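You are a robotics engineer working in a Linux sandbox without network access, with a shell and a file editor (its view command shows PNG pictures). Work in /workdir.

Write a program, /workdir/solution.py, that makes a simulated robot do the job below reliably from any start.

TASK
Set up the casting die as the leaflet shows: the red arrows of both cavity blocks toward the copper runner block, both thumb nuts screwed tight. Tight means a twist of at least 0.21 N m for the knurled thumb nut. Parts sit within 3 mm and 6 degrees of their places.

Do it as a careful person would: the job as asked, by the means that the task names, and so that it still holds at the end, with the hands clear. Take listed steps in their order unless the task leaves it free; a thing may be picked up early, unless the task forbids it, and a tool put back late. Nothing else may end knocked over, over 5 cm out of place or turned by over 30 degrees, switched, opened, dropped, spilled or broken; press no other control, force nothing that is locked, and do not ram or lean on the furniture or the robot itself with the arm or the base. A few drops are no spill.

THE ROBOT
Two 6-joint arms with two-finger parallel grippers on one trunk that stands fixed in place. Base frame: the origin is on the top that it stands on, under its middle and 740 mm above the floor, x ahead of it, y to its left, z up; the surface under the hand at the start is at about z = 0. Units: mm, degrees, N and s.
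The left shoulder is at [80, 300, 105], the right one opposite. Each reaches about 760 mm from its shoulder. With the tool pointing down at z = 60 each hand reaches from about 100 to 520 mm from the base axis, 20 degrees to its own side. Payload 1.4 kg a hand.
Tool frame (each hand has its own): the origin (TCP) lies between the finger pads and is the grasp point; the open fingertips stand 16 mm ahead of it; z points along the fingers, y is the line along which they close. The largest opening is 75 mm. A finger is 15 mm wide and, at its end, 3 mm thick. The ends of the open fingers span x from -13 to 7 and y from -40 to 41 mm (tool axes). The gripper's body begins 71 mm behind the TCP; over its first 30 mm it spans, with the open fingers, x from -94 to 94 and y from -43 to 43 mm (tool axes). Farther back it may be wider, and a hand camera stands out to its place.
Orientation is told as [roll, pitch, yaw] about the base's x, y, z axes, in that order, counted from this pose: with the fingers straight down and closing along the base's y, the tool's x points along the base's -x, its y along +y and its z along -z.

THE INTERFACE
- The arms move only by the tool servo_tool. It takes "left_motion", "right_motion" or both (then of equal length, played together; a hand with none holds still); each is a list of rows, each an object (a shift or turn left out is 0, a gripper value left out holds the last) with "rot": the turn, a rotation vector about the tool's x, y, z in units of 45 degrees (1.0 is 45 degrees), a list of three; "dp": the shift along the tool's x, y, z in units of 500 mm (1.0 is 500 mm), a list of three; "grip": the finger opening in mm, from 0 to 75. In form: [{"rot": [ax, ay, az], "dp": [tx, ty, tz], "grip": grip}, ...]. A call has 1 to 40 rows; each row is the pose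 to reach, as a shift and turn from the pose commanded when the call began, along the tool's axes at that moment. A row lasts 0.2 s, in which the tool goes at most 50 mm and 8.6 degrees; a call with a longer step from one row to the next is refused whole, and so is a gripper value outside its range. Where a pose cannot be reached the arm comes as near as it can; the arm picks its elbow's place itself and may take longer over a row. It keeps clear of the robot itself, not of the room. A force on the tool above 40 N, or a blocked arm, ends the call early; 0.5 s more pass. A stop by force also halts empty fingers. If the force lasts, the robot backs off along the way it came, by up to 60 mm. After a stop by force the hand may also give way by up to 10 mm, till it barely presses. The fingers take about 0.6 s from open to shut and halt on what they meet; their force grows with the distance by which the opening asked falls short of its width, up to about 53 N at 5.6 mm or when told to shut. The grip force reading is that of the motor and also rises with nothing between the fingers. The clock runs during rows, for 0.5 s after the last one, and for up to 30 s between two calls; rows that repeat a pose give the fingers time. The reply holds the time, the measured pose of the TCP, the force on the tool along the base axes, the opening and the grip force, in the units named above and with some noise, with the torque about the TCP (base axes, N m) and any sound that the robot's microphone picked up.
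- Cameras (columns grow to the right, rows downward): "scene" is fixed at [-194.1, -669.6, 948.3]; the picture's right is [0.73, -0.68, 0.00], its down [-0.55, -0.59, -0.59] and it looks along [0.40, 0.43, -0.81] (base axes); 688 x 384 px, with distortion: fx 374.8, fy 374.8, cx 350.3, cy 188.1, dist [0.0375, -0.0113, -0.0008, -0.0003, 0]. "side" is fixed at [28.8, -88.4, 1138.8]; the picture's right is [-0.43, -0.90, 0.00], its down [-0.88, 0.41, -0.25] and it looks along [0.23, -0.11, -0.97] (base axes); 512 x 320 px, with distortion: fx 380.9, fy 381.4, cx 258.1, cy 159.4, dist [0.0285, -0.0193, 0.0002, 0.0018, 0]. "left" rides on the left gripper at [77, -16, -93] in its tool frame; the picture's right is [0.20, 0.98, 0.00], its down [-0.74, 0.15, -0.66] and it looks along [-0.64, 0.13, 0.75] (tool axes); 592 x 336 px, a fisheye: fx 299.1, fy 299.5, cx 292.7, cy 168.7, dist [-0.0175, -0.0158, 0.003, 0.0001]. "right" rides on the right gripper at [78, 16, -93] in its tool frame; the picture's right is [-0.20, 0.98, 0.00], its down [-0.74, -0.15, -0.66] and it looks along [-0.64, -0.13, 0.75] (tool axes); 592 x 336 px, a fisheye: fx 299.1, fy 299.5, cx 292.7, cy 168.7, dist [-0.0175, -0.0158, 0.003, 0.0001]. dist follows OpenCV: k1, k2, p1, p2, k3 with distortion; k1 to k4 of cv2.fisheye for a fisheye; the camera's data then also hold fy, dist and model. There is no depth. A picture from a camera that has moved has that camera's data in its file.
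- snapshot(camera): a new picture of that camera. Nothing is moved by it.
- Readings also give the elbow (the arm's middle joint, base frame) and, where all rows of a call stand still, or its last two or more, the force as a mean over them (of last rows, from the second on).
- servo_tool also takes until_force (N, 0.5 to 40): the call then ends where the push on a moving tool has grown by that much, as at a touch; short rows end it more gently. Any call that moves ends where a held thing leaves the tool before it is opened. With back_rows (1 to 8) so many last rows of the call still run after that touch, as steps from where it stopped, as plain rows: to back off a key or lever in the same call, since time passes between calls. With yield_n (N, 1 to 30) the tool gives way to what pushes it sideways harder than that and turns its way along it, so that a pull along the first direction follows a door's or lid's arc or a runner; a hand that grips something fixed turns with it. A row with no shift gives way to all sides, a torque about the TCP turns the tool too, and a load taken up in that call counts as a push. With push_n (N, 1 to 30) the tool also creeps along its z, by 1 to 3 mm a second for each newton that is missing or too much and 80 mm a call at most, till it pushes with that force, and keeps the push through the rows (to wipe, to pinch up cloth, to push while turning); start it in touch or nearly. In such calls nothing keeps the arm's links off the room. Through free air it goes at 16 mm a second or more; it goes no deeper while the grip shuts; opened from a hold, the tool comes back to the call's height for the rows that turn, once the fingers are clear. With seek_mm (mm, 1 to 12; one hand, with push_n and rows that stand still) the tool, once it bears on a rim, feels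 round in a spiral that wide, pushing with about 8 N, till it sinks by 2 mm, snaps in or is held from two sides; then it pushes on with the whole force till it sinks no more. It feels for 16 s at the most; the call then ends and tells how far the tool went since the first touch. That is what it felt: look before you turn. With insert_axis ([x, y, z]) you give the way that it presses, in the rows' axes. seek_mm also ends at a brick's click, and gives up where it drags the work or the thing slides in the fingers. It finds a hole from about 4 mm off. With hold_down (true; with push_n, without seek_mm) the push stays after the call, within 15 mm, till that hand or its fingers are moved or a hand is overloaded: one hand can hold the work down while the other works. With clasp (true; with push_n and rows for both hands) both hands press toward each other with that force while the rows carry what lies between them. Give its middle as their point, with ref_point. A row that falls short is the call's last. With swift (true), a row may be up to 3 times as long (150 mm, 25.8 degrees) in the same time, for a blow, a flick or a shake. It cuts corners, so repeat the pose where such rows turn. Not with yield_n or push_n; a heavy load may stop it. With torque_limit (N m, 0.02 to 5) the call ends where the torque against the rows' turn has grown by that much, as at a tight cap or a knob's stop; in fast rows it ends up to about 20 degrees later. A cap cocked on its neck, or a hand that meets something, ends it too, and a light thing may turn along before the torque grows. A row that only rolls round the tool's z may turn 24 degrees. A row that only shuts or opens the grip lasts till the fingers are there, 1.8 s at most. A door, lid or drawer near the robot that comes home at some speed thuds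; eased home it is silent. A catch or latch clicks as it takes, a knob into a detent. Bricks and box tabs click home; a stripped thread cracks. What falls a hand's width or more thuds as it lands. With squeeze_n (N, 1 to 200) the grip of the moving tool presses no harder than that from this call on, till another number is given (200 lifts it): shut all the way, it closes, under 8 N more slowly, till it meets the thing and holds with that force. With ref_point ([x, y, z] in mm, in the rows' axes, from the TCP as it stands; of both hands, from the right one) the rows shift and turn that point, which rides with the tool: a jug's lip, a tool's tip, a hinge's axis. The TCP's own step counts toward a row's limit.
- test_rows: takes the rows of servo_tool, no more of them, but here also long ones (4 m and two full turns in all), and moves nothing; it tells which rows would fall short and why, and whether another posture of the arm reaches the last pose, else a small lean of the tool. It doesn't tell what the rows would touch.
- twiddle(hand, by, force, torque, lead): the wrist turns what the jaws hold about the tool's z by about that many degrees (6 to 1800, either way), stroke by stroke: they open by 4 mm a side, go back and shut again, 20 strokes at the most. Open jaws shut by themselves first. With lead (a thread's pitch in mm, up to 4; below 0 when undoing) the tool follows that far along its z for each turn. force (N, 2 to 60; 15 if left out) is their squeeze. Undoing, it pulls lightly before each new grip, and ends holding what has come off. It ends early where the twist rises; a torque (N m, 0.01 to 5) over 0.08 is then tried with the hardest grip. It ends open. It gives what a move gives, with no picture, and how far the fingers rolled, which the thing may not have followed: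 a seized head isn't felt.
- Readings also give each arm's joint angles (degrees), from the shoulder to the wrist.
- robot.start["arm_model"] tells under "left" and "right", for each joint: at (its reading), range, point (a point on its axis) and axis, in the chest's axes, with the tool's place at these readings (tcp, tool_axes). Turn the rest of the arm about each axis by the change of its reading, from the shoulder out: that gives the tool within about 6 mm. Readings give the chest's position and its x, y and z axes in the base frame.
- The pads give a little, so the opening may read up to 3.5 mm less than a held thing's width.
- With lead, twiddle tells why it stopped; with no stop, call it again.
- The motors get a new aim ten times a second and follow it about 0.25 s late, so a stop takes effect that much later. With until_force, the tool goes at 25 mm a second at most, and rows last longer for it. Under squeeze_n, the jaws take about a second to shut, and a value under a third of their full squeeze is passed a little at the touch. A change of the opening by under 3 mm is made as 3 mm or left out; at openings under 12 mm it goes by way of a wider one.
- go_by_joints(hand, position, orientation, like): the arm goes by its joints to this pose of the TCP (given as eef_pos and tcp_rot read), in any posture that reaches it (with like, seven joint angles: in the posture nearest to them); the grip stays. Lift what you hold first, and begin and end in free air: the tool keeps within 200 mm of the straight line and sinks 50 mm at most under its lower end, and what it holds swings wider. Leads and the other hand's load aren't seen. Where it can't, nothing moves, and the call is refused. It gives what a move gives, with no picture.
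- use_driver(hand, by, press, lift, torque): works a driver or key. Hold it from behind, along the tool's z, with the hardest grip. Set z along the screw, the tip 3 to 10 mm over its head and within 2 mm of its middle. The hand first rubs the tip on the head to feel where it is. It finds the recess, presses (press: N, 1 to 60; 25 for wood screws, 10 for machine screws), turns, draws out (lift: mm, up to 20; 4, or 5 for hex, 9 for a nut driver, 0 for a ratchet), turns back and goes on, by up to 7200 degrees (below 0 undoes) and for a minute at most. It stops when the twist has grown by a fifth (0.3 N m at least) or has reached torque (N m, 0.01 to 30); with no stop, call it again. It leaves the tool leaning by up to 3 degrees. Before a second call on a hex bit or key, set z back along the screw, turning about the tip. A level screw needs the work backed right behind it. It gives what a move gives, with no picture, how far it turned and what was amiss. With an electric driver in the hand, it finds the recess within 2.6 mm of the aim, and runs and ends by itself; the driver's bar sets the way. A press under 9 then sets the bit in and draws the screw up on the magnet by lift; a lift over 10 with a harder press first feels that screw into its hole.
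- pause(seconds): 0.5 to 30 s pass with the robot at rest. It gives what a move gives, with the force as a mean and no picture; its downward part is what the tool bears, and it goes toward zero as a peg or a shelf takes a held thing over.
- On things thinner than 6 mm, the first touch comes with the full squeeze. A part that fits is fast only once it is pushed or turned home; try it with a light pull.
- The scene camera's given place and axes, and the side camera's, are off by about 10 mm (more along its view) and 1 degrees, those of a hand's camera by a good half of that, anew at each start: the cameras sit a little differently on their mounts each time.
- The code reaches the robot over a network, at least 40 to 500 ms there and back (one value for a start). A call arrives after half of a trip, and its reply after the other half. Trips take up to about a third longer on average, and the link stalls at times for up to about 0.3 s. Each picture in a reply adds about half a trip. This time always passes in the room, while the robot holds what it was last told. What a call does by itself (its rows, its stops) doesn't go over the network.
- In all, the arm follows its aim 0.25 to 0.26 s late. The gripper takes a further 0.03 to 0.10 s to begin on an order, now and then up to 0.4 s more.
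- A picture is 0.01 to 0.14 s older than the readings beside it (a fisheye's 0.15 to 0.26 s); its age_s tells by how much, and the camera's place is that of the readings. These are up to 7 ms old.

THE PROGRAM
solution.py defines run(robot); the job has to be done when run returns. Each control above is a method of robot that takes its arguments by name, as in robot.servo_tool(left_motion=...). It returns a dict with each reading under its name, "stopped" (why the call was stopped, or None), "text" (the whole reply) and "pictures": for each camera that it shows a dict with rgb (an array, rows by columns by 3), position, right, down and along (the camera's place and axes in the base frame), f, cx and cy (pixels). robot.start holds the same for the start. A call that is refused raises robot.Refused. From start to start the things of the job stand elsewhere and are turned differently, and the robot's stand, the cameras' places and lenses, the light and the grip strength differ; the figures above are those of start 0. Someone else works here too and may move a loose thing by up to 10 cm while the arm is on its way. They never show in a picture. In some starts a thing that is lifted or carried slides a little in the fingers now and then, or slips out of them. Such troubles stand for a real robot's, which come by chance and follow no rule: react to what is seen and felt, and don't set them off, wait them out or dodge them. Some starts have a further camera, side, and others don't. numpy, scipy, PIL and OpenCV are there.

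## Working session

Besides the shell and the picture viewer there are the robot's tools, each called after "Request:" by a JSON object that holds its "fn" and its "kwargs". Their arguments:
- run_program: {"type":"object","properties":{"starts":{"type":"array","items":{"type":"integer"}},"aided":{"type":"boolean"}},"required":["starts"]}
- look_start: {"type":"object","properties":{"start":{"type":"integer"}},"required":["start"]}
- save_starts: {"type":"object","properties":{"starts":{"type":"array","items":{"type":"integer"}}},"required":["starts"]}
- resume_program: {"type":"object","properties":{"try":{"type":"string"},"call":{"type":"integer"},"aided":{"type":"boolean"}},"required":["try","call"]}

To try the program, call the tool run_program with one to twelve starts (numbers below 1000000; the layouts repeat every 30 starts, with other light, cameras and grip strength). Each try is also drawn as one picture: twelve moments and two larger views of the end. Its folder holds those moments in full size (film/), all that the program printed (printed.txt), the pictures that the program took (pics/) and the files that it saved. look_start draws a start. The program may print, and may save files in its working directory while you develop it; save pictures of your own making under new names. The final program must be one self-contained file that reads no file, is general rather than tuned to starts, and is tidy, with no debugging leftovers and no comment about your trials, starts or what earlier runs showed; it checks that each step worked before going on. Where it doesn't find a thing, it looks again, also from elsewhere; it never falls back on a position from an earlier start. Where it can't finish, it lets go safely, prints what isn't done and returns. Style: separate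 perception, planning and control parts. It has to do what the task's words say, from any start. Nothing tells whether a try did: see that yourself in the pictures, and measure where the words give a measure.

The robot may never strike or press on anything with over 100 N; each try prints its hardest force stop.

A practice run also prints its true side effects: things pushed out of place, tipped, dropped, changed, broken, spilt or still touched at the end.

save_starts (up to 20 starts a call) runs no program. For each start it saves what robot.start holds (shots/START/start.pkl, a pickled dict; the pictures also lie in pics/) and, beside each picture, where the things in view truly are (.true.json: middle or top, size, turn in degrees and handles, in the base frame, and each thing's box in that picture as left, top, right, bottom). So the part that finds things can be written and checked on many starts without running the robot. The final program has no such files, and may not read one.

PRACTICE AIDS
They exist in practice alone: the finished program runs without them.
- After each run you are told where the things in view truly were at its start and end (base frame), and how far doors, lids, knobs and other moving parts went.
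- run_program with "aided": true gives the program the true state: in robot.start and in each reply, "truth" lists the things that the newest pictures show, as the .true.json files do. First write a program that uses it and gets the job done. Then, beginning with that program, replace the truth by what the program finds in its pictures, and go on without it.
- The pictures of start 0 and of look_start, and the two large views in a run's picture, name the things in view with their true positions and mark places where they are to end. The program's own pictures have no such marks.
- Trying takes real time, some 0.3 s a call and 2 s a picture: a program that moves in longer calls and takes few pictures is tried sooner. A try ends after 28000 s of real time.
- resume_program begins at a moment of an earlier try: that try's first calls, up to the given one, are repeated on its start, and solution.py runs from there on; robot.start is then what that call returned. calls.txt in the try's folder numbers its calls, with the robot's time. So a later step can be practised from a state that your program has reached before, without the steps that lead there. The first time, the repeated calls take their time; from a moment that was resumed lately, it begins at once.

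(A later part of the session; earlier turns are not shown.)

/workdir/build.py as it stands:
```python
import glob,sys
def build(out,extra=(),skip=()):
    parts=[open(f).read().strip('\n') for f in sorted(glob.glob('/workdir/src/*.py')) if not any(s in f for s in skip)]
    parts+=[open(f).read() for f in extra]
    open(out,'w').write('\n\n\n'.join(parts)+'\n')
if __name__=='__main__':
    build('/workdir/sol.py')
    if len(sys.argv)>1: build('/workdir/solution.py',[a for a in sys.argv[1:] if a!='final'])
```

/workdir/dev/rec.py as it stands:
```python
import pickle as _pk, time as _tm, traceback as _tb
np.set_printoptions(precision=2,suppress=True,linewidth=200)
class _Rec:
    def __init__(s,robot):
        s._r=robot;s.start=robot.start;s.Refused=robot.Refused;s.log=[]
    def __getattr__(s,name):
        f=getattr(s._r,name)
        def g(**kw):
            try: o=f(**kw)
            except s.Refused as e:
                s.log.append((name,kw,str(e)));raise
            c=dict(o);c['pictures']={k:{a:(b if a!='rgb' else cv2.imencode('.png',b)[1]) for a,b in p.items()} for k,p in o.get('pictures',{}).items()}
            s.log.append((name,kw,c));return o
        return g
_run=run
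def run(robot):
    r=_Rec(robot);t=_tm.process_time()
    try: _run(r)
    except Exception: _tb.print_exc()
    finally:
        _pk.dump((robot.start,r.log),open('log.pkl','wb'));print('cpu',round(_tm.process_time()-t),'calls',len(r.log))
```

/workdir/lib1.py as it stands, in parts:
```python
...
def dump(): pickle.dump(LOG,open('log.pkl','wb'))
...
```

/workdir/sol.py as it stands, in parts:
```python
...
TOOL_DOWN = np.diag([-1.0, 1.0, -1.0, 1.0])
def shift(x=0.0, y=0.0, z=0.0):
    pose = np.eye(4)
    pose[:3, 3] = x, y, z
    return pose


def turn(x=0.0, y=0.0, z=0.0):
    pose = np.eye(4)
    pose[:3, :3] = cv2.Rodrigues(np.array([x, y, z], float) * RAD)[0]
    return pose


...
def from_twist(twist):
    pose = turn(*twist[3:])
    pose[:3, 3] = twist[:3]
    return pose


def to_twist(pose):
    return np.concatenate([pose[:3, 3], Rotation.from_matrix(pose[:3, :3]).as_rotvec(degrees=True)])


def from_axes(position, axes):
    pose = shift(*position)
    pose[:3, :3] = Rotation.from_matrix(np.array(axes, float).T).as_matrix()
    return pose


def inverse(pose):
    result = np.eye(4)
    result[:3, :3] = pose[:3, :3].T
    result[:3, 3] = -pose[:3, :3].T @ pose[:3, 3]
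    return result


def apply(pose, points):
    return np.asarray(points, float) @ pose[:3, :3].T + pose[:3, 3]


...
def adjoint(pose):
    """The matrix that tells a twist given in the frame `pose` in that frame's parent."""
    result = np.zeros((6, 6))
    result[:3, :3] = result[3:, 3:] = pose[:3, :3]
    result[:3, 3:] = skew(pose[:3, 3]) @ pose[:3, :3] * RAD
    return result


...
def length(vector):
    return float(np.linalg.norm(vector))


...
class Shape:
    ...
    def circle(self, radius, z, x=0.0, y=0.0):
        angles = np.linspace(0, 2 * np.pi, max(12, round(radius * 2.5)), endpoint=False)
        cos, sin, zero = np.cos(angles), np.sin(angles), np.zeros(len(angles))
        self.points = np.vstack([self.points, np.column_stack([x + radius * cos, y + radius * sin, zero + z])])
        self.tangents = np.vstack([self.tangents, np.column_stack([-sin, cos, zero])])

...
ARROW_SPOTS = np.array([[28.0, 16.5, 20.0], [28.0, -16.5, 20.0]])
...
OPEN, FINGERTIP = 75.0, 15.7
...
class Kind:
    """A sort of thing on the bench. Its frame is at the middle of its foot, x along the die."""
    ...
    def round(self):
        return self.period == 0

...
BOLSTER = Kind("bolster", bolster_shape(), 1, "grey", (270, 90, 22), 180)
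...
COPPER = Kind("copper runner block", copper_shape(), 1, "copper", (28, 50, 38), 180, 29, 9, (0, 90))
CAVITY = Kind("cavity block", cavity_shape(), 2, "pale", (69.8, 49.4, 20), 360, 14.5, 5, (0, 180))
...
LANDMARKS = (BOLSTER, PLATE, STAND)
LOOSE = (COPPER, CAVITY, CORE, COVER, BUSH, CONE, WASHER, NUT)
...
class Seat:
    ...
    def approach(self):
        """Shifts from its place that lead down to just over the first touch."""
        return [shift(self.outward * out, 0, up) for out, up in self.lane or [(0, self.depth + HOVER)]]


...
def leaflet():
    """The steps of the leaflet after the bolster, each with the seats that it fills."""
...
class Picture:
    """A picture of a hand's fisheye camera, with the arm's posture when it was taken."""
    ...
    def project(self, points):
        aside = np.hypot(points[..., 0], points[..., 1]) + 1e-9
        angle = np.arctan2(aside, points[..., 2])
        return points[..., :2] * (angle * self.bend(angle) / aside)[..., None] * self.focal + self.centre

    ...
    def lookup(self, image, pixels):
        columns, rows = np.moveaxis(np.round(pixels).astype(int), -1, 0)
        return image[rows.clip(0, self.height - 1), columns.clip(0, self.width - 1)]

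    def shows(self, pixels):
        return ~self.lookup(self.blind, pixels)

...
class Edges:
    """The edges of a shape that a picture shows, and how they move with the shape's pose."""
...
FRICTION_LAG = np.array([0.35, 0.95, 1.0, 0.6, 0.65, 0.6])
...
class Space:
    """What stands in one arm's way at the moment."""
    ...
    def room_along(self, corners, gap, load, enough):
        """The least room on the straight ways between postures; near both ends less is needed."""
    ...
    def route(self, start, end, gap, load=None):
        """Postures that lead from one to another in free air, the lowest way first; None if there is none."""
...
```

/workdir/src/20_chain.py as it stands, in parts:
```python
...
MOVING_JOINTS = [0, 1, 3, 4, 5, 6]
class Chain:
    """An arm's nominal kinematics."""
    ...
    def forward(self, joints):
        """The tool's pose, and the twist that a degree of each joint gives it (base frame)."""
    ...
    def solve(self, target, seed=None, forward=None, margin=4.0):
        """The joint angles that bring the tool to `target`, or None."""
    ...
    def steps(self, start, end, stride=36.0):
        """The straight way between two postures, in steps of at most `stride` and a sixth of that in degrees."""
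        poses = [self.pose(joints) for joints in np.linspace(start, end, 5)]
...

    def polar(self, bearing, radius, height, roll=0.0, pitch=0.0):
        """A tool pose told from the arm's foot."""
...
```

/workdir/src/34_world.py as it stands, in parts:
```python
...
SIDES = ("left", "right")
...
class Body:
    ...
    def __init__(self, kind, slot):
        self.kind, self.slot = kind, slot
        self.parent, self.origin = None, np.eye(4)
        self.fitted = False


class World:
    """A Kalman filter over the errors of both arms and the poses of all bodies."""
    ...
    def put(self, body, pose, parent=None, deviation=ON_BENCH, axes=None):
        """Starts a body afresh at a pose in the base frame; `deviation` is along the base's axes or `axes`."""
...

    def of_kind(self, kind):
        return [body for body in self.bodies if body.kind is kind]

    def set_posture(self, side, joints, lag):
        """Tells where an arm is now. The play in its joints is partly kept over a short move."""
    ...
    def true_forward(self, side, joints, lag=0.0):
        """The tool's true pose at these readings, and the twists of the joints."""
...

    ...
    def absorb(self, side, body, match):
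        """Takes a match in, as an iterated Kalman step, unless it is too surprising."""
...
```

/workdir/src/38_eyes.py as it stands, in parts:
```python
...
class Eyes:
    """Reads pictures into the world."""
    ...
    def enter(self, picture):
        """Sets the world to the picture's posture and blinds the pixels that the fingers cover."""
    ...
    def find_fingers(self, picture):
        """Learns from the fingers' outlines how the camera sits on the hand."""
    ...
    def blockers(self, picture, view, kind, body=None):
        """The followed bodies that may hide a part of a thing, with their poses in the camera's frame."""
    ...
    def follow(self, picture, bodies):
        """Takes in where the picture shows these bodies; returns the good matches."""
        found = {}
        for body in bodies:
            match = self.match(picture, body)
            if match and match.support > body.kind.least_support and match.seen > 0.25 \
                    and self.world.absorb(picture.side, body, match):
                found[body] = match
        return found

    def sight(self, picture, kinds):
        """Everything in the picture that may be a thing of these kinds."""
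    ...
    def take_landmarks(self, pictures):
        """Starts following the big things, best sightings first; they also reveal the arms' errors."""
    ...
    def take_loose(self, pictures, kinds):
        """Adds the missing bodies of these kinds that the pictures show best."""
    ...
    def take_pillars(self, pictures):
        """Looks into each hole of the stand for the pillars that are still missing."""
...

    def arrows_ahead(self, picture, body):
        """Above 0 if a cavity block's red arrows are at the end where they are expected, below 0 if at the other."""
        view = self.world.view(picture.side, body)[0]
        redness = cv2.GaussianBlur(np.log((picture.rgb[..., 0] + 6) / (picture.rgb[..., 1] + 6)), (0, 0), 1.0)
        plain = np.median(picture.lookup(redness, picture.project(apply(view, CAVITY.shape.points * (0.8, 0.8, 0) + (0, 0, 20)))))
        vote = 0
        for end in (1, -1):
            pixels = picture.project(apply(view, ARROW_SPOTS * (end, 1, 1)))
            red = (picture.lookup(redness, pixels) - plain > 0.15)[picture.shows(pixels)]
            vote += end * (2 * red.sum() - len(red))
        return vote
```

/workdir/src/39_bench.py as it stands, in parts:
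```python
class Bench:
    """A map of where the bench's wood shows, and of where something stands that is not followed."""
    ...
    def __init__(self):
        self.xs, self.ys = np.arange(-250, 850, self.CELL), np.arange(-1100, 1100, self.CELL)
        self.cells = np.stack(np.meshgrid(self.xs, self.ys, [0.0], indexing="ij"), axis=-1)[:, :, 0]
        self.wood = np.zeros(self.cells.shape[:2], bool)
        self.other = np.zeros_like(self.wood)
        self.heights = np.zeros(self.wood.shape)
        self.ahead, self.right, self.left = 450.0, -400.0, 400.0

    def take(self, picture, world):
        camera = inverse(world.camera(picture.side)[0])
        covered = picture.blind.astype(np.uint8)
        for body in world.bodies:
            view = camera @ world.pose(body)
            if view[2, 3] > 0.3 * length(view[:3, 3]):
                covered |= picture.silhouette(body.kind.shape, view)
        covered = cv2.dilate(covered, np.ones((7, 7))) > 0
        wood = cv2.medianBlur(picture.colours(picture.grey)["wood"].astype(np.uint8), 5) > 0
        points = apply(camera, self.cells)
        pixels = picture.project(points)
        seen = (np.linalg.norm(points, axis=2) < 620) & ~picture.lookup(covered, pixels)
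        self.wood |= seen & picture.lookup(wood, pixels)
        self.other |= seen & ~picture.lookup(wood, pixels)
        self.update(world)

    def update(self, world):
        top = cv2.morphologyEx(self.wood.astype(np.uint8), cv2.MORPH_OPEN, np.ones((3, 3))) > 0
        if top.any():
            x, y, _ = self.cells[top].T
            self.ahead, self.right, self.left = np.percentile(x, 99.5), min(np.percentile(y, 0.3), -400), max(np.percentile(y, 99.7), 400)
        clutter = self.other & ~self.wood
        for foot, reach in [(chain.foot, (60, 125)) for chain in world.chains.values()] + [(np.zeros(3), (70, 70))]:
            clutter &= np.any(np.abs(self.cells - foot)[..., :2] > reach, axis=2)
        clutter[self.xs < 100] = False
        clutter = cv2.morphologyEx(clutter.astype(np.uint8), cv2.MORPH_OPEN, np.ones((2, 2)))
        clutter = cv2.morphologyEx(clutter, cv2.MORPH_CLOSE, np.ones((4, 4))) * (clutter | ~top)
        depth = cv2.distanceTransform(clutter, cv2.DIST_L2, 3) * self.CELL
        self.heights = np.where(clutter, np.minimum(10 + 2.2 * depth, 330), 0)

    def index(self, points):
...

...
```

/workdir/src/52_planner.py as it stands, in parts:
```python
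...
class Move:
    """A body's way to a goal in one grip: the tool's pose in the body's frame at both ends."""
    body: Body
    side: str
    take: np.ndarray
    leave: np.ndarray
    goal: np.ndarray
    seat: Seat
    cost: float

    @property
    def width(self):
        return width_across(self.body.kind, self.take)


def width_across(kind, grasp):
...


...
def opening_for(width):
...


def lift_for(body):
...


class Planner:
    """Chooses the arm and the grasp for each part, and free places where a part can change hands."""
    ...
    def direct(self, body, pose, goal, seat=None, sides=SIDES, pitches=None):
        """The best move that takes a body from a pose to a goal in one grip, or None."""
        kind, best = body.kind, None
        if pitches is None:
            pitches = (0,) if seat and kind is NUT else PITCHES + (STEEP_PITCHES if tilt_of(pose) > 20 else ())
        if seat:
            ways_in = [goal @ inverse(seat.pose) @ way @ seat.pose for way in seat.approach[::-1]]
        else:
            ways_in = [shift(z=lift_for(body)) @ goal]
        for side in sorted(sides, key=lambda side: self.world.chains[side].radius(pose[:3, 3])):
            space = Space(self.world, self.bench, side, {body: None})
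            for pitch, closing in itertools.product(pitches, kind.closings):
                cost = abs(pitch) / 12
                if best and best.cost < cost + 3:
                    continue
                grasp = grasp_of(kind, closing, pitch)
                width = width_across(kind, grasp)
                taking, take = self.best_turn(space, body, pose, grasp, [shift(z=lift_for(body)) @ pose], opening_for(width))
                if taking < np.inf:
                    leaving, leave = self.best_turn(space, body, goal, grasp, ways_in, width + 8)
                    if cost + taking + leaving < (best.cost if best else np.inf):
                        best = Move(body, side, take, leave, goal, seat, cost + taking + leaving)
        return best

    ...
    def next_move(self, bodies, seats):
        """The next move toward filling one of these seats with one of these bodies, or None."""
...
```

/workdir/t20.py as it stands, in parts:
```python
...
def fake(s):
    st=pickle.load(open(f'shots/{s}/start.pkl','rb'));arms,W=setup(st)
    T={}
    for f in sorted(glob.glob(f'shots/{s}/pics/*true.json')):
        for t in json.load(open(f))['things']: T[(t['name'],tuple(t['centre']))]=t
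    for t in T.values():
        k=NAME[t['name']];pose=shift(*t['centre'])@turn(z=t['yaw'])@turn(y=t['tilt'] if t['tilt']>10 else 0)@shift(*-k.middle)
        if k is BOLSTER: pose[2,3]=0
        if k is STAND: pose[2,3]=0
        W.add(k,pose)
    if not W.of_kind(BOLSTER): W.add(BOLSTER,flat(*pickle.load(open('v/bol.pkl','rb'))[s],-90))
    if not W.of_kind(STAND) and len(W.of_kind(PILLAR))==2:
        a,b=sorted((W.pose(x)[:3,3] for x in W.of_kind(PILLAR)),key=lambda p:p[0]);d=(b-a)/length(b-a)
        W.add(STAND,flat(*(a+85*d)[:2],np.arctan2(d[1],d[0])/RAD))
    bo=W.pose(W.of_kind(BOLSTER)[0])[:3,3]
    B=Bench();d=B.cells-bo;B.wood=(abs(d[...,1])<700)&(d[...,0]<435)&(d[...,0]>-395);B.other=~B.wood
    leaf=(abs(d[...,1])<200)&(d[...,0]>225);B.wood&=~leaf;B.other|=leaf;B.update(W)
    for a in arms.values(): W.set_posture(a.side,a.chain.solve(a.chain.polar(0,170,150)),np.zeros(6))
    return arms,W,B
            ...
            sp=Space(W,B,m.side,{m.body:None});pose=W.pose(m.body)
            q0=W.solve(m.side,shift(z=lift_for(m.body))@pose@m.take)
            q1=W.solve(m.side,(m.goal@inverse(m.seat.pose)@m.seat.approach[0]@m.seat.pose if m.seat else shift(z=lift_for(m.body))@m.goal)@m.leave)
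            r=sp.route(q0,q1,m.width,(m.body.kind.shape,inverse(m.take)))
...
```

```bash
cd /workdir && cat > src/60_arm.py <<'E'
# ======================================================================================
# Control: one arm
# ======================================================================================

DITHER = np.array([0.55, 1.25, -1.05, 0.7, 0.9, 0.85])
DROOP = np.array([0.0, 0.28, 0.15, 0, 0, 0])


class Arm:
    """Plays joint paths through servo_tool and keeps track of what was commanded.

    `aim` is the last command, `goal` the readings that it was meant to bring about, and `droop`
    the difference that the arm's own weight and its load call for.
    """

    def __init__(self, robot, side):
        self.robot, self.side = robot, side
        self.outward = 1 if side == "left" else -1
        self.chain = Chain(robot.start, side)
        self.read(robot.start)
        self.aim, self.goal, self.droop = self.joints.copy(), self.joints.copy(), DROOP.copy()

    def read(self, reply):
        """Takes in a reply. The joint angles and the tool's pose are rounded, so both are used."""
        joints = np.array(reply[f"{self.side}_joint angles"])[MOVING_JOINTS]
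        self.reading = shift(*reply[f"{self.side}_eef_pos"])
        self.reading[:3, :3] = Rotation.from_euler("xyz", reply[f"{self.side}_tcp_rot"], degrees=True).as_matrix()
        self.reading = self.reading @ TOOL_DOWN
        pose, twists = self.chain.forward(joints)
        weights = np.array([0.5, 0.5, 0.5, 1, 1, 1])
        design = np.vstack([adjoint(inverse(pose)) @ twists * weights[:, None], np.eye(6)])
        misfit = np.concatenate([to_twist(inverse(pose) @ self.reading) * weights, np.zeros(6)])
        self.joints = joints + np.linalg.lstsq(design, misfit, rcond=None)[0]
        self.gap = reply[f"{self.side}_finger_gap"]
        self.force = np.array(reply[f"{self.side}_contact_force"])
        self.reply = reply

    @property
    def posture(self):
        """The joint angles, and how far each trails its command."""
        return self.joints.copy(), self.aim - self.droop - self.joints

    def jump(self, joints):
        """Goes by go_by_joints, after which the commanded pose is known again."""
        target = self.chain.pose(joints)
        angles = Rotation.from_matrix((target @ TOOL_DOWN)[:3, :3]).as_euler("xyz", degrees=True)
        self.read(self.robot.go_by_joints(hand=self.side, position=target[:3, 3].tolist(), orientation=angles.tolist(),
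                                          like=np.insert(joints, 2, 0.0).tolist()))
        self.aim, self.goal = np.array(joints), np.array(joints)

    def rows(self, path, grip=None):
        start = inverse(self.chain.pose(self.aim))
        twists = [to_twist(start @ self.chain.pose(joints)) for joints in path]
        extra = {} if grip is None else {"grip": float(np.clip(grip, 0, OPEN))}
        return [{"dp": (twist[:3] / 500).tolist(), "rot": (twist[3:] / 45).tolist(), **extra} for twist in twists]

    def play(self, path, grip=None, **options):
        """Commands these postures, one a row; returns whether all of them were played."""
        for first in range(0, len(path), 40):
            piece = path[first:first + 40]
            self.read(self.robot.servo_tool(**{f"{self.side}_motion": self.rows(piece, grip)}, **options))
            if self.reply["stopped"]:
                self.aim, self.goal = self.joints.copy(), self.joints.copy()
                return False
            self.aim = np.array(piece[-1])
        return True

    def travel(self, corners, grip=None):
        """Goes briskly by these postures; each joint is led by as much as its friction holds it back."""
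        path = []
        for corner in corners:
            lead = np.clip((corner - self.goal) / 0.5, -1, 1) * FRICTION_LAG * 0.9
            path += list(self.chain.steps(self.goal, corner, 32) + self.droop + lead)
            self.goal = np.array(corner)
        return self.play(path + path[-1:], grip)

    def creep(self, corners, stride=2.0, shake=1.3, fading=8, grip=None, **options):
        """Goes slowly by these postures while a small tremor, which fades at the end, undoes the friction."""
        path = []
        for corner in corners:
            path += list(self.chain.steps(self.goal, corner, stride))
            self.goal = np.array(corner)
        sizes = np.concatenate([np.full(len(path), shake), np.linspace(shake, 0.5, fading), [0]])
        path = np.array(path + [self.goal] * (fading + 1)) + self.droop
        return self.play(path + np.outer(sizes * (-1) ** np.arange(len(sizes)), DITHER), grip, **options)

    def grip(self, opening):
        return self.play([self.aim] * 2, opening)
E
cat > dev/x1.py <<'E'
def run(robot):
    rng=np.random.default_rng(0)
    for side,pol in (('left',(-20,330,110,60,0)),('right',(10,230,120,-80,0))):
        a=Arm(robot,side);c=a.chain;T0=c.polar(*pol);q0=c.solve(T0);a.jump(c.solve(c.polar(0,270,150)));a.travel([q0]);
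        for shake,fading,stride in ((1.0,6,2),(1.3,6,2),(1.6,8,2),(1.6,16,2),(2.0,8,2),(2.0,16,2),(1.6,8,5),(1.6,0,2)):
            E=[];D=[]
            for k in range(6):
                d=np.array([*rng.normal(size=2)*1.5,12*(k%2)])
                q=c.solve(shift(*d)@T0,q0);a.creep([q],stride,shake,fading)
                E.append((c.pose(a.joints)-c.pose(q))[:3,3]);D.append(a.joints-q)
            E=np.array(E);print(side,shake,fading,stride,'down',E[::2].mean(0),'up',E[1::2].mean(0),'sd',np.sqrt((E[::2].var(0)+E[1::2].var(0))*.75),'q',np.mean(D,0),np.std(D,0))
        E=[]
        for k in range(6):
            d=np.array([*rng.normal(size=2)*20,30*(k%2)])
            q=c.solve(shift(*d)@T0,q0);a.travel([q]);E.append((c.pose(a.joints)-c.pose(q))[:3,3])
        print(np.array(E).T)
    print(robot.test_rows(right_motion=[{'dp':[0,0,-.9]},{'dp':[.1,0,0]}]))
E
python3 build.py dev/x1.py dev/rec.py
```

```text
(no output)
```

Request:
{"fn": "run_program", "kwargs": {"starts": [7]}}

```text
start 7: the program ran to its end; ended at 391 s after 113 calls; force stops 0; side effects: none; picture: runs/010_start7/film.png
truly, at the start (base frame, mm): copper runner block middle [466.0, 620.0, 19.0], turned -101.0 degrees; cavity block middle [235.0, 670.0, 10.0], turned 12.0 degrees; slot core middle [143.0, 542.0, 10.0], turned 34.0 degrees; cover block middle [384.0, 433.0, 6.0], turned -11.0 degrees; thick washer middle [122.0, 399.0, 6.0], turned 163.0 degrees; cavity block middle [349.0, 41.0, 10.0], turned -178.0 degrees; slot core middle [102.0, 102.0, 10.0], turned -88.0 degrees; cover block middle [377.0, -216.0, 6.0], turned -135.0 degrees; thick washer middle [144.0, -257.0, 6.0], turned 21.0 degrees; guide pillar middle [232.0, -35.0, 35.0],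 turned -89.0 degrees; guide pillar middle [282.0, -35.0, 35.0], turned -89.0 degrees; clamp plate middle [412.0, 250.0, 6.0], turned -97.0 degrees; sprue bush middle [458.0, -85.0, 12.0], turned 95.0 degrees; pouring cone middle [145.0, -146.0, 18.0], turned 76.0 degrees; knurled thumb nut middle [349.0, 589.0, 7.0], turned 85.0 degrees; knurled thumb nut middle [212.0, -105.0, 7.0], turned -151.0 degrees
truly, at the end (base frame, mm): copper runner block middle [466.0, 620.0, 19.0], turned -101.0 degrees; cavity block middle [235.0, 670.0, 10.0], turned 12.0 degrees; slot core middle [143.0, 542.0, 10.0], turned 34.0 degrees; cover block middle [384.0, 433.0, 6.0], turned -11.0 degrees; thick washer middle [122.0, 399.0, 6.0], turned 163.0 degrees; cavity block middle [349.0, 41.0, 10.0], turned -178.0 degrees; slot core middle [102.0, 102.0, 10.0], turned -88.0 degrees; cover block middle [377.0, -216.0, 6.0], turned -135.0 degrees; thick washer middle [144.0, -257.0, 6.0], turned 21.0 degrees; guide pillar middle [232.0, -35.0, 35.0], turned -89.0 degrees; guide pillar middle [282.0, -35.0, 35.0], turned -89.0 degrees; clamp plate middle [412.0, 250.0, 6.0], turned -97.0 degrees; sprue bush middle [458.0, -85.0, 12.0], turned 95.0 degrees; pouring cone middle [145.0, -146.0, 18.0], turned 76.0 degrees; knurled thumb nut middle [349.0, 589.0, 7.0], turned 85.0 degrees; knurled thumb nut middle [212.0, -105.0, 7.0], turned -151.0 degrees
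.25 0.02 0.06]
left 2.0 8 2 down [-1.94  0.76 -3.07] up [ 0.09  1.14 -3.84] sd [0.79 0.55 1.2 ] q [-0.05  0.37  0.35 -0.07  0.12 -0.06] [0.1  0.23 0.17 0.12 0.05 0.12]
left 2.0 16 2 down [-0.93  0.97 -3.19] up [-1.16  0.45 -3.48] sd [0.29 0.22 1.87] q [-0.01  0.4   0.28  0.    0.12 -0.1 ] [0.08 0.23 0.19 0.13 0.08 0.08]
left 1.6 8 5 down [-1.   -0.05 -3.81] up [-1.13  0.5  -5.94] sd [0.42 0.94 1.96] q [ 0.08  0.54  0.46 -0.19  0.15  0.05] [0.12 0.29 0.28 0.24 0.04 0.12]
left 1.6 0 2 down [-1.29 -0.01 -1.77] up [ 0.59 -1.03 -3.27] sd [0.73 0.95 1.06] q [ 0.2   0.51 -0.07  0.15  0.22  0.22] [0.12 0.23 0.28 0.53 0.06 0.13]
[[-1.1   2.35 -4.04  1.32 -3.43  0.17]
 [ 2.06  2.3   2.35  0.34  1.04  3.55]
 [-3.57  1.26 -3.32 -1.9  -5.68  0.3 ]]
right 1.0 6 2 down [-1.12  0.15 -1.39] up [-0.74  0.4  -3.6 ] sd [0.94 0.57 0.71] q [-0.01  0.36  0.3  -0.06 -0.11 -0.07] [0.1  0.15 0.26 0.34 0.1  0.23]
right 1.3 6 2 down [-0.9   0.41 -1.76] up [-0.56  0.28 -4.13] sd [0.76 0.69 0.21] q [ 0.15  0.48  0.27 -0.06  0.09  0.11] [0.14 0.15 0.3  0.31 0.04 0.19]
right 1.6 8 2 down [-2.19 -0.1  -2.24] up [-0.07  0.1  -3.4 ] sd [0.53 0.41 0.55] q [ 0.1   0.37  0.34 -0.04  0.15  0.11] [0.09 0.22 0.08 0.19 0.03 0.1 ]
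right 1.6 16 2 down [-1.74  0.03 -1.31] up [-1.41  0.36 -3.43] sd [0.58 0.58 0.45] q [0.14 0.3  0.3  0.09 0.14 0.1 ] [0.11 0.1  0.26 0.27 0.04 0.13]
right 2.0 8 2 down [-2.66 -0.25 -2.94] up [-0.99  0.56 -3.35] sd [0.13 0.26 0.74] q [ 0.14  0.23  0.53 -0.09  0.15  0.08] [0.12 0.08 0.14 0.2  0.05 0.13]
right 2.0 16 2 down [-2.18 -0.53 -3.07] up [-1.27  0.27 -2.3 ] sd [0.56 0.25 0.78] q [ 0.08  0.22  0.43 -0.01  0.17  0.05] [0.1  0.08 0.2  0.13 0.05 0.07]
right 1.6 8 5 down [-1.58  0.07 -1.83] up [-0.73 -0.37 -3.34] sd [0.59 0.35 0.79] q [ 0.1   0.22  0.39 -0.09  0.21  0.16] [0.09 0.11 0.26 0.31 0.01 0.15]
right 1.6 0 2 down [-2.04  0.07 -1.42] up [-0.59 -0.58 -3.52] sd [0.79 0.77 0.43] q [0.08 0.47 0.17 0.18 0.21 0.06] [0.17 0.15 0.31 0.45 0.02 0.17]
[[-1.83 -2.52 -6.88 -1.91 -5.47 -0.5 ]
 [-0.91 -2.77 -1.21 -0.88 -1.15 -1.03]
 [-1.84  0.14 -2.38 -0.21 -1.23 -2.11]]
{'stopped': None, 'text': 'right hand would fall short: row 1, 2 (row 1: joint 4 at its end (1 is at the shoulder); short by 426.0 mm and 0.0 degrees; another posture of the arm reaches the last pose)', 'right hand would fall short': 'row 1, 2 (row 1: joint 4 at its end (1 is at the shoulder); short by 426.0 mm and 0.0 degrees; another posture of the arm reaches the last pose)', 'pictures': {}}
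cpu 0 calls 113
```

```bash
cd /workdir && head -5 runs/010_start7/printed.txt; sed -i 's/self.aim - self.droop - self.joints/self.aim + self.droop - self.joints/; s/+ self.droop + lead/- self.droop + lead/; s/(fading + 1)) + self.droop/(fading + 1)) - self.droop/' src/60_arm.py
```

```text
left 1.0 6 2 down [-0.79  0.78 -2.55] up [-1.72  0.56 -5.12] sd [0.84 0.79 0.71] q [-0.04  0.36  0.47 -0.12  0.04  0.01] [0.07 0.21 0.45 0.4  0.07 0.14]
left 1.3 6 2 down [-0.36  0.51 -2.38] up [-0.61  0.27 -4.79] sd [0.99 0.95 1.92] q [ 0.03  0.52  0.18 -0.03  0.14 -0.01] [0.13 0.22 0.42 0.35 0.03 0.11]
left 1.6 8 2 down [-1.76  0.32 -2.43] up [-1.12  0.72 -4.67] sd [0.56 0.36 1.34] q [ 0.04  0.35  0.41 -0.03  0.13 -0.01] [0.07 0.22 0.13 0.2  0.03 0.08]
left 1.6 16 2 down [-1.44  0.58 -3.62] up [-1.41 -0.1  -3.71] sd [0.5  0.42 1.35] q [ 0.07  0.35  0.43 -0.09  0.1   0.01] [0.09 0.21 0.26 0.25 0.02 0.06]
left 2.0 8 2 down [-1.94  0.76 -3.07] up [ 0.09  1.14 -3.84] sd [0.79 0.55 1.2 ] q [-0.05  0.37  0.35 -0.07  0.12 -0.06] [0.1  0.23 0.17 0.12 0.05 0.12]
```

```bash
cd /workdir && python3 - <<'E'
def sub(f,a,b):
    s=open(f).read();assert a in s,(f,a);open(f,'w').write(s.replace(a,b))
sub('src/52_planner.py','''    """A body's way to a goal in one grip: the tool's pose in the body's frame at both ends."""
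    body: Body
    side: str
    take: np.ndarray
    leave: np.ndarray
    goal: np.ndarray
    seat: Seat
''','''    """A body's way to a goal in one grip."""
    body: Body
    side: str
    grasp: np.ndarray            # the tool's pose in the body's frame
    goal: np.ndarray
    spin: np.ndarray             # the turn at the goal that makes no difference to the body's looks
    seat: Seat
''')
sub('src/52_planner.py','width_across(self.body.kind, self.take)','width_across(self.body.kind, self.grasp)')
sub('src/52_planner.py','Move(body, side, take, leave, goal, seat,','Move(body, side, take, goal, leave @ inverse(take), seat,')
sub('t20.py','pose@m.take)','pose@m.grasp)');sub('t20.py','@m.leave)','@m.spin@m.grasp)');sub('t20.py','m.take','m.grasp')
sub('src/39_bench.py','''        self.other |= seen & ~picture.lookup(wood, pixels)
        self.update(world)

    def update(self, world):
        top =''','''        self.other |= seen & ~picture.lookup(wood, pixels)
        self.top =''')
s=open('src/39_bench.py').read()
s=s.replace('''        if top.any():
            x, y, _ = self.cells[top].T
            self.ahead, self.right, self.left = np.percentile(x, 99.5), min(np.percentile(y, 0.3), -400), max(np.percentile(y, 99.7), 400)
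''','''        if self.top.any():
            x, y, _ = self.cells[self.top].T
            self.ahead = max(np.percentile(x, 99.5), 450)
            self.right, self.left = min(np.percentile(y, 0.3), -420), max(np.percentile(y, 99.7), 420)

    def find_clutter(self, world):
        """Gives what is neither wood nor followed a height; the wider it is, the higher it may be."""
''').replace('(clutter | ~top)','(clutter | ~self.top)').replace('450.0, -400.0, 400.0','450.0, -420.0, 420.0').replace('''        self.other = np.zeros_like(self.wood)
''','''        self.other, self.top = np.zeros_like(self.wood), np.zeros_like(self.wood)
''')
open('src/39_bench.py','w').write(s)
sub('t20.py','B.update(W)','B.top=B.wood;B.find_clutter(W);B.ahead=bo[0]+435;B.left=bo[1]+700;B.right=bo[1]-700')
sub('src/34_world.py','''    def of_kind(''','''    def flip(self, body):
        """Turns a body's frame half round about its z."""
        change = np.eye(len(self.mean))
        change[body.slot, body.slot] = adjoint(turn(z=180))
        body.origin = body.origin @ turn(z=180)
        self.mean, self.covariance = change @ self.mean, change @ self.covariance @ change.T

    def of_kind(''')
sub('src/34_world.py','''        self.fitted = False
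''','''        self.fitted = False
        self.arrow_votes = 0
''')
sub('src/38_eyes.py','''                found[body] = match
''','''                found[body] = match
                if body.kind is CAVITY and not body.fitted and body.parent is None:
                    self.read_arrows(picture, body)
''')
s=open('src/38_eyes.py').read();a=s.index('    def arrows_ahead')
s=s[:a]+'''    def read_arrows(self, picture, body):
        """Votes on which end of a cavity block its red arrows are at, and turns its frame to them."""
        view = self.world.view(picture.side, body)[0]
        redness = cv2.GaussianBlur(np.log((picture.rgb[..., 0] + 6) / (picture.rgb[..., 1] + 6)), (0, 0), 1.0)
        top = CAVITY.shape.points * (0.8, 0.8, 0) + (0, 0, CAVITY.size[2])
        plain = np.median(picture.lookup(redness, picture.project(apply(view, top))))
        for end in (1, -1):
            pixels = picture.project(apply(view, ARROW_SPOTS * (end, 1, 1)))
            red = (picture.lookup(redness, pixels) - plain > 0.15)[picture.shows(pixels)]
            body.arrow_votes += end * (2 * red.sum() - len(red))
        if body.arrow_votes < 0:
            self.world.flip(body)
            body.arrow_votes *= -1
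'''
open('src/38_eyes.py','w').write(s)
E
cat > src/62_hand.py <<'E'
# ======================================================================================
# Control: one hand
# ======================================================================================

IN_HAND = np.array([1.2, 0.3, 1.2, 0.7, 2.5, 0.7])
SLIPPED = np.array([4.0, 0.4, 4.0, 1.5, 10.0, 1.5])
IN_SEAT = np.array([0.3, 0.3, 0.2, 0.3, 0.3, 0.5])


class Trouble(Exception):
    """A step did not go as planned."""


class Hand:
    """An arm with its camera: it looks, takes parts and puts them down."""

    def __init__(self, arm, world, eyes, bench):
        self.arm, self.side, self.world, self.eyes, self.bench = arm, arm.side, world, eyes, bench
        self.load = None

    def sync(self):
        self.world.set_posture(self.side, *self.arm.posture)

    def picture(self):
        data = self.arm.robot.snapshot(camera=self.side)["pictures"][self.side]
        picture = Picture(data, self.side, self.arm.posture, self.arm.gap)
        self.eyes.enter(picture)
        return picture

    def look(self, *bodies):
        """Takes a picture and follows these bodies in it, and the big ones; returns the good matches."""
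        self.last = self.picture()
        others = [body for body in self.world.bodies if body.kind in LANDMARKS and body not in bodies]
        return self.eyes.follow(self.last, [*bodies, *others])

    def posture_for(self, tool, near=True):
        joints = self.world.solve(self.side, tool, self.arm.goal if near else None, margin=1.0)
        if joints is None:
            raise Trouble(f"the {self.side} arm can't reach a pose")
        return joints

    def holding(self, pose):
        """The tool's pose at which the load is at this pose."""
        return pose @ inverse(self.world.pose(self.load)) @ self.world.pose(self.side)

    def check(self, finished):
        self.sync()
        if not finished:
            raise Trouble(f"the {self.side} arm was stopped: {self.arm.reply['stopped']}")

    def fly(self, joints, opening=None):
        """Goes to a posture by a free way."""
        load = self.load and (self.load.kind.shape, inverse(self.holding(np.eye(4))))
        gap = max(self.arm.gap, opening or 0)
        corners = Space(self.world, self.bench, self.side).route(self.arm.goal, joints, gap, load)
        if corners is None:
            raise Trouble(f"there is no free way for the {self.side} arm")
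        self.check(self.arm.travel(corners, opening))

    def ease(self, *tools, **manner):
        """Goes slowly through these poses of the tool, in straight lines."""
        corners, start = [], self.world.true_forward(self.side, self.arm.goal)[0]
        for tool in tools:
            twist = to_twist(inverse(start) @ tool)
            count = 1 + int(length(twist[:3]) / 20)
            corners += [self.posture_for(start @ from_twist(twist * (k + 1) / count)) for k in range(count)]
            start = tool
        self.check(self.arm.creep(corners, **manner))

    def settle(self, *tools, stride=3.0):
        """Like `ease`, for a pose in free air; what the arm then lacks tells how much it droops."""
        self.ease(*tools, stride=stride, shake=1.7, fading=16)
        self.arm.droop += 0.5 * (self.arm.joints - self.arm.goal) * np.array([0.3, 1, 1, 0.6, 0.6, 0.3])

    def take(self, move):
        """Grips the move's body and lifts it."""
        world, body = self.world, move.body

        def above(height):
            return shift(z=height) @ world.pose(body) @ move.grasp

        self.fly(self.posture_for(above(lift_for(body)), near=False), opening_for(move.width))
        if body not in self.look(body):
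            raise Trouble(f"the {body.kind.name} isn't where it was")
        self.settle(above(body.kind.size[2] - body.kind.grip_height + body.kind.bite + 9), stride=4)
        if body not in self.look(body):
            raise Trouble(f"the {body.kind.name} isn't where it was")
        for _ in range(3):
            self.ease(above(0))
            self.look(body)
            miss = to_twist(inverse(above(0)) @ world.pose(self.side))
            if np.all(np.abs(miss[:3]) < (1.2, 2.0, 1.5)):
                break
        self.check(self.arm.grip(0))
        if not -4.5 < self.arm.gap - move.width < 2:
            raise Trouble(f"the fingers closed to {self.arm.gap} mm on the {body.kind.name}")
        lifted = above(lift_for(body))
        tool = world.pose(self.side)
        world.put(body, tool @ from_twist(-miss * (1, 0, 1, 0, 1, 0)) @ inverse(move.grasp), self.side, IN_HAND, tool)
        self.load = body
        self.ease(lifted, stride=3, fading=2)
E
cat > src/70_job.py <<'E'
# ======================================================================================
# The job
# ======================================================================================

# Poses to look from, the inner ones first: bearing (outward), radius, height, roll (outward), pitch.
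VIEWS = [(-10, 220, 150, 0, 0), (-30, 330, 190, 0, -15), (-30, 200, 145, -60, 0), (-70, 200, 145, -40, 0),
         (0, 200, 145, -110, 0), (0, 200, 145, -60, 0), (0, 200, 145, 110, 0), (15, 200, 145, 60, 0),
         (35, 330, 190, 0, -15), (60, 290, 145, -110, 0), (90, 290, 145, -110, 0), (60, 330, 190, 0, -15),
         (75, 200, 145, 60, 0)]
PARKED = (0, 170, 150, 0, 0)


class Job:
    def __init__(self, robot):
        arms = {side: Arm(robot, side) for side in SIDES}
        first = robot.start["pictures"]
        mounts = {side: inverse(arm.reading) @ from_axes(first[side]["position"], [first[side][axis] for axis in ("right", "down", "along")])
                  for side, arm in arms.items()}
        self.world = World({side: arm.chain for side, arm in arms.items()}, mounts)
        self.eyes, self.bench = Eyes(self.world), Bench()
        self.hands = {side: Hand(arm, self.world, self.eyes, self.bench) for side, arm in arms.items()}
        self.steps = leaflet()
        for side, arm in arms.items():
            picture = Picture(first[side], side, (arm.joints, np.zeros(6)), arm.gap)
            self.world.absorb(side, self.world.fingers[side], self.eyes.find_fingers(picture))

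    @property
    def planner(self):
        return Planner(self.world, self.bench)

    def view_posture(self, hand, view):
        bearing, radius, height, roll, pitch = view
        arm = hand.arm
        return arm.chain.solve(arm.chain.polar(bearing * arm.outward, radius, height, roll * arm.outward, pitch))

    def park(self, hand):
        hand.fly(self.view_posture(hand, PARKED))

    def survey(self):
        """Looks over the whole bench with both hands, keeping to where the bench has been seen to reach."""
        pictures = []
        for hand in self.hands.values():
            hand.arm.jump(self.view_posture(hand, PARKED))
            hand.sync()
        for hand in self.hands.values():
            for view in VIEWS:
                joints = self.view_posture(hand, view)
                if Space(self.world, self.bench, hand.side).room_along([hand.arm.goal, joints, joints], OPEN, None, 15) > 15:
                    hand.check(hand.arm.travel([joints]))
                    pictures.append(hand.picture())
                    self.bench.take(pictures[-1], self.world)
            self.park(hand)
        self.eyes.take_landmarks(pictures)
        self.eyes.take_loose(pictures, LOOSE)
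        self.eyes.take_pillars(pictures)
        self.bench.forget()
        for picture in pictures:
            self.eyes.enter(picture)
            self.eyes.follow(picture, self.world.bodies)
            self.bench.take(picture, self.world)
        self.bench.find_clutter(self.world)
        for hand in self.hands.values():
            hand.sync()
E
python3 - <<'E'
def sub(f,a,b):
    s=open(f).read();assert a in s,(f,a);open(f,'w').write(s.replace(a,b))
import os;os.chdir('/workdir')
sub('src/39_bench.py','''    def take(self, picture''','''    def forget(self):
        self.wood[:] = self.other[:] = False

    def take(self, picture''')
E
cat > dev/rec.py <<'E'
import pickle as _pk, time as _tm, traceback as _tb, zlib as _zl, io as _io
np.set_printoptions(precision=2,suppress=True,linewidth=200)
class _Rec:
    def __init__(s,robot):
        s._r=robot;s.start=robot.start;s.Refused=robot.Refused;s.log=[];s.base=0
    def __getattr__(s,name):
        f=getattr(s._r,name)
        def g(**kw):
            try: o=f(**kw)
            except s.Refused as e:
                s.log.append((name,kw,str(e)));raise
            c=dict(o);c['pictures']={k:{a:(b if a!='rgb' else cv2.imencode('.png',b)[1]) for a,b in p.items()} for k,p in o.get('pictures',{}).items()}
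            s.log.append((name,kw,c));return o
        return g
_R=[None]
class _P(_pk.Pickler):
    def persistent_id(s,o):
        if isinstance(o,_Rec): return ('robot',0)
        if isinstance(o,Picture): return ('none',0)
        if isinstance(o,Kind): return ('g',[k for k,v in globals().items() if v is o and k.isupper()][0])
        if isinstance(o,type) and globals().get(o.__name__) is o and o.__module__==Kind.__module__: return ('g',o.__name__)
class _U(_pk.Unpickler):
    def persistent_load(s,p): return _R[0] if p[0]=='robot' else None if p[0]=='none' else globals()[p[1]]
def save(obj,name):
    n=_R[0].base+len(_R[0].log) if _R[0] else 0
    with open(f'ck_{name}.pkl','wb') as f: _P(f).dump((n,obj))
    return n
def restore(path):
    n,obj=_U(open(path,'rb')).load()
    if _R[0]: _R[0].base=n
    return obj
def draw(hand,name,bodies,scale=2):
    p=hand.last;im=cv2.resize(p.rgb[...,::-1].astype(np.uint8),None,fx=scale,fy=scale,interpolation=cv2.INTER_CUBIC)
    for b in bodies:
        v=hand.world.view(hand.side,b)[0]
        if v[2,3]<10: continue
        for u in Edges(p,b.kind.shape,v,hand.eyes.blockers(p,v,b.kind,b)).pixels: cv2.circle(im,tuple(np.round(((u+.5)*scale-.5)*16).astype(int).tolist()),14,(0,255,0),-1,cv2.LINE_AA,4)
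    cv2.imwrite(f'my_{name}.png',im)
_run=globals().get('run')
def run(robot):
    r=_R[0]=_Rec(robot);t=_tm.process_time()
    try: _run(r)
    except Exception: _tb.print_exc()
    finally:
        _pk.dump((robot.start,r.log),open('log.pkl','wb'));print('cpu',round(_tm.process_time()-t),'calls',r.base+len(r.log))
E
cat > dev/x2.py <<'E'
def run(robot):
    job=Job(robot);job.survey();W=job.world
    print(len(W.bodies),save(job,'survey'))
    seat=job.steps[0][0];m=job.planner.next_move(W.of_kind(COPPER),[seat]);h=job.hands[m.side];print(m.side,m.cost,to_twist(m.grasp))
    look=Hand.look
    def l2(s,*b):
        f=look(s,*b);print('look',[(k.kind.name[:6],round(v.support,2),round(v.seen,2)) for k,v in f.items()],to_twist(inverse(m.grasp)@inverse(W.pose(m.body))@W.pose(s.side)),s.arm.gap);draw(s,str(len(robot.log)),b);return f
    Hand.look=l2
    h.take(m);die=W.of_kind(BOLSTER)[0]
    h.look(m.body)
    goal=lambda up:W.pose(die)@up@seat.pose@m.spin
    h.fly(h.posture_for(h.holding(goal(shift(z=45))),near=False));h.look(m.body,die)
    for i in range(3):
        h.settle(h.holding(goal(seat.approach[-1])));h.look(m.body,die)
        print('err',to_twist(inverse(goal(seat.approach[-1]))@W.pose(m.body)),h.arm.joints-h.arm.goal,h.arm.force)
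    print(save((job,m),'hover'))
E
python3 build.py dev/x2.py dev/rec.py
```

```text
(no output)
```

Request:
{"fn": "run_program", "kwargs": {"starts": [11]}}

```text
start 11: the program ran to its end; ended at 156 s after 77 calls; force stops 0; side effects: sd runner is still touched; picture: runs/011_start11/film.png
truly, at the start (base frame, mm): copper runner block middle [394.0, 216.0, 19.0], turned -165.0 degrees; cavity block middle [513.0, 321.0, 10.0], turned 63.0 degrees; slot core middle [213.0, 81.0, 10.0], turned 76.0 degrees; cover block middle [298.0, 317.0, 6.0], turned -167.0 degrees; thick washer middle [199.0, 268.0, 6.0], turned -87.0 degrees; cavity block middle [142.0, -114.0, 10.0], turned 67.0 degrees; slot core middle [410.0, -153.0, 10.0], turned 27.0 degrees; cover block middle [134.0, 30.0, 6.0], turned -8.0 degrees; thick washer middle [467.0, -192.0, 6.0], turned 60.0 degrees; guide pillar middle [257.0, -279.0, 35.0], turned -104.0 degrees; guide pillar middle [306.0, -291.0, 35.0], turned -104.0 degrees; clamp plate middle [415.0, 38.0, 6.0], turned -79.0 degrees; sprue bush middle [444.0, -438.0, 12.0], turned -47.0 degrees; pouring cone middle [176.0, -270.0, 18.0], turned 146.0 degrees; knurled thumb nut middle [386.0, 336.0, 7.0], turned 93.0 degrees; knurled thumb nut middle [295.0, -451.0, 7.0], turned -10.0 degrees
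truly, at the end (base frame, mm): copper runner block middle [288.0, 41.0, 47.0], turned -90.0 degrees; cavity block middle [513.0, 321.0, 10.0], turned 63.0 degrees; slot core middle [213.0, 81.0, 10.0], turned 76.0 degrees; cover block middle [298.0, 317.0, 6.0], turned -167.0 degrees; thick washer middle [199.0, 268.0, 6.0], turned -87.0 degrees; cavity block middle [142.0, -114.0, 10.0], turned 67.0 degrees; slot core middle [410.0, -153.0, 10.0], turned 27.0 degrees; cover block middle [134.0, 30.0, 6.0], turned -8.0 degrees; thick washer middle [467.0, -192.0, 6.0], turned 60.0 degrees; guide pillar middle [257.0, -279.0, 35.0], turned -104.0 degrees; guide pillar middle [306.0, -291.0, 35.0], turned -104.0 degrees; clamp plate middle [415.0, 38.0, 6.0], turned -79.0 degrees; sprue bush middle [444.0, -438.0, 12.0], turned -47.0 degrees; pouring cone middle [176.0, -270.0, 18.0], turned 146.0 degrees; knurled thumb nut middle [386.0, 336.0, 7.0], turned 93.0 degrees; knurled thumb nut middle [295.0, -451.0, 7.0], turned -10.0 degrees
18 56
left 5.208302725510347 [  0.     0.    35.7  127.28 127.28   0.  ]
look [('copper', np.float64(0.71), 1.0), ('clamp ', np.float64(0.79), 0.47), ('bolste', np.float64(0.73), 0.6)] [  0.16   0.56 -34.25  -0.29  -0.2   -1.05] 48.1
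look [('copper', np.float64(0.58), 1.0), ('clamp ', np.float64(0.72), 0.45), ('bolste', np.float64(0.69), 0.56)] [ -0.01  -0.53 -26.74   0.06   0.     0.05] 48.1
look [('copper', np.float64(0.68), 1.0), ('clamp ', np.float64(0.8), 0.37), ('bolste', np.float64(0.76), 0.46)] [-2.37  1.44 -4.51 -0.76 -0.49  0.16] 48.1
look [('copper', np.float64(0.67), 1.0), ('clamp ', np.float64(0.71), 0.38), ('bolste', np.float64(0.75), 0.46)] [-2.42  1.35 -4.13 -0.71 -0.44  0.22] 48.1
look [('copper', np.float64(0.64), 1.0), ('clamp ', np.float64(0.82), 0.37), ('bolste', np.float64(0.76), 0.45)] [-1.85  0.9  -2.21 -0.53 -0.32  0.02] 48.1
look [('copper', np.float64(0.66), 0.69), ('bolste', np.float64(0.72), 0.65)] [-2.25 -0.14 -3.34 -0.29  1.41  0.09] 27.7
look [('copper', np.float64(0.71), 0.69), ('bolste', np.float64(0.75), 0.78), ('clamp ', np.float64(0.85), 0.58)] [-2.16 -0.19 -3.39 -0.34  1.5   0.17] 27.7
look [('copper', np.float64(0.73), 0.69), ('bolste', np.float64(0.75), 0.78), ('clamp ', np.float64(0.89), 0.56)] [-2.07 -0.15 -3.46 -0.33  1.51  0.09] 27.7
err [ 1.75 -6.34 -5.93 -1.05 -0.62  0.04] [-0.12  0.48  0.48 -1.05  1.    0.11] [ 0.8 -1.1 -4.1]
look [('copper', np.float64(0.73), 0.69), ('bolste', np.float64(0.76), 0.78), ('clamp ', np.float64(0.9), 0.52)] [-2.07 -0.13 -3.5  -0.31  1.53  0.06] 27.7
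err [ 1.24 -4.23 -5.96 -0.6  -0.59  0.01] [-0.11  0.58  0.37 -0.8   0.75 -0.05] [-0.7  1.  -5.5]
look [('copper', np.float64(0.73), 0.69), ('bolste', np.float64(0.73), 0.76), ('clamp ', np.float64(0.86), 0.51)] [-2.06 -0.13 -3.49 -0.31  1.53  0.05] 27.7
err [ 0.76 -3.21 -5.42 -0.42 -0.58  0.05] [-0.02  0.62  0.21 -0.66  0.59  0.03] [-0.1  0.  -5.6]
77
cpu 19 calls 77
```

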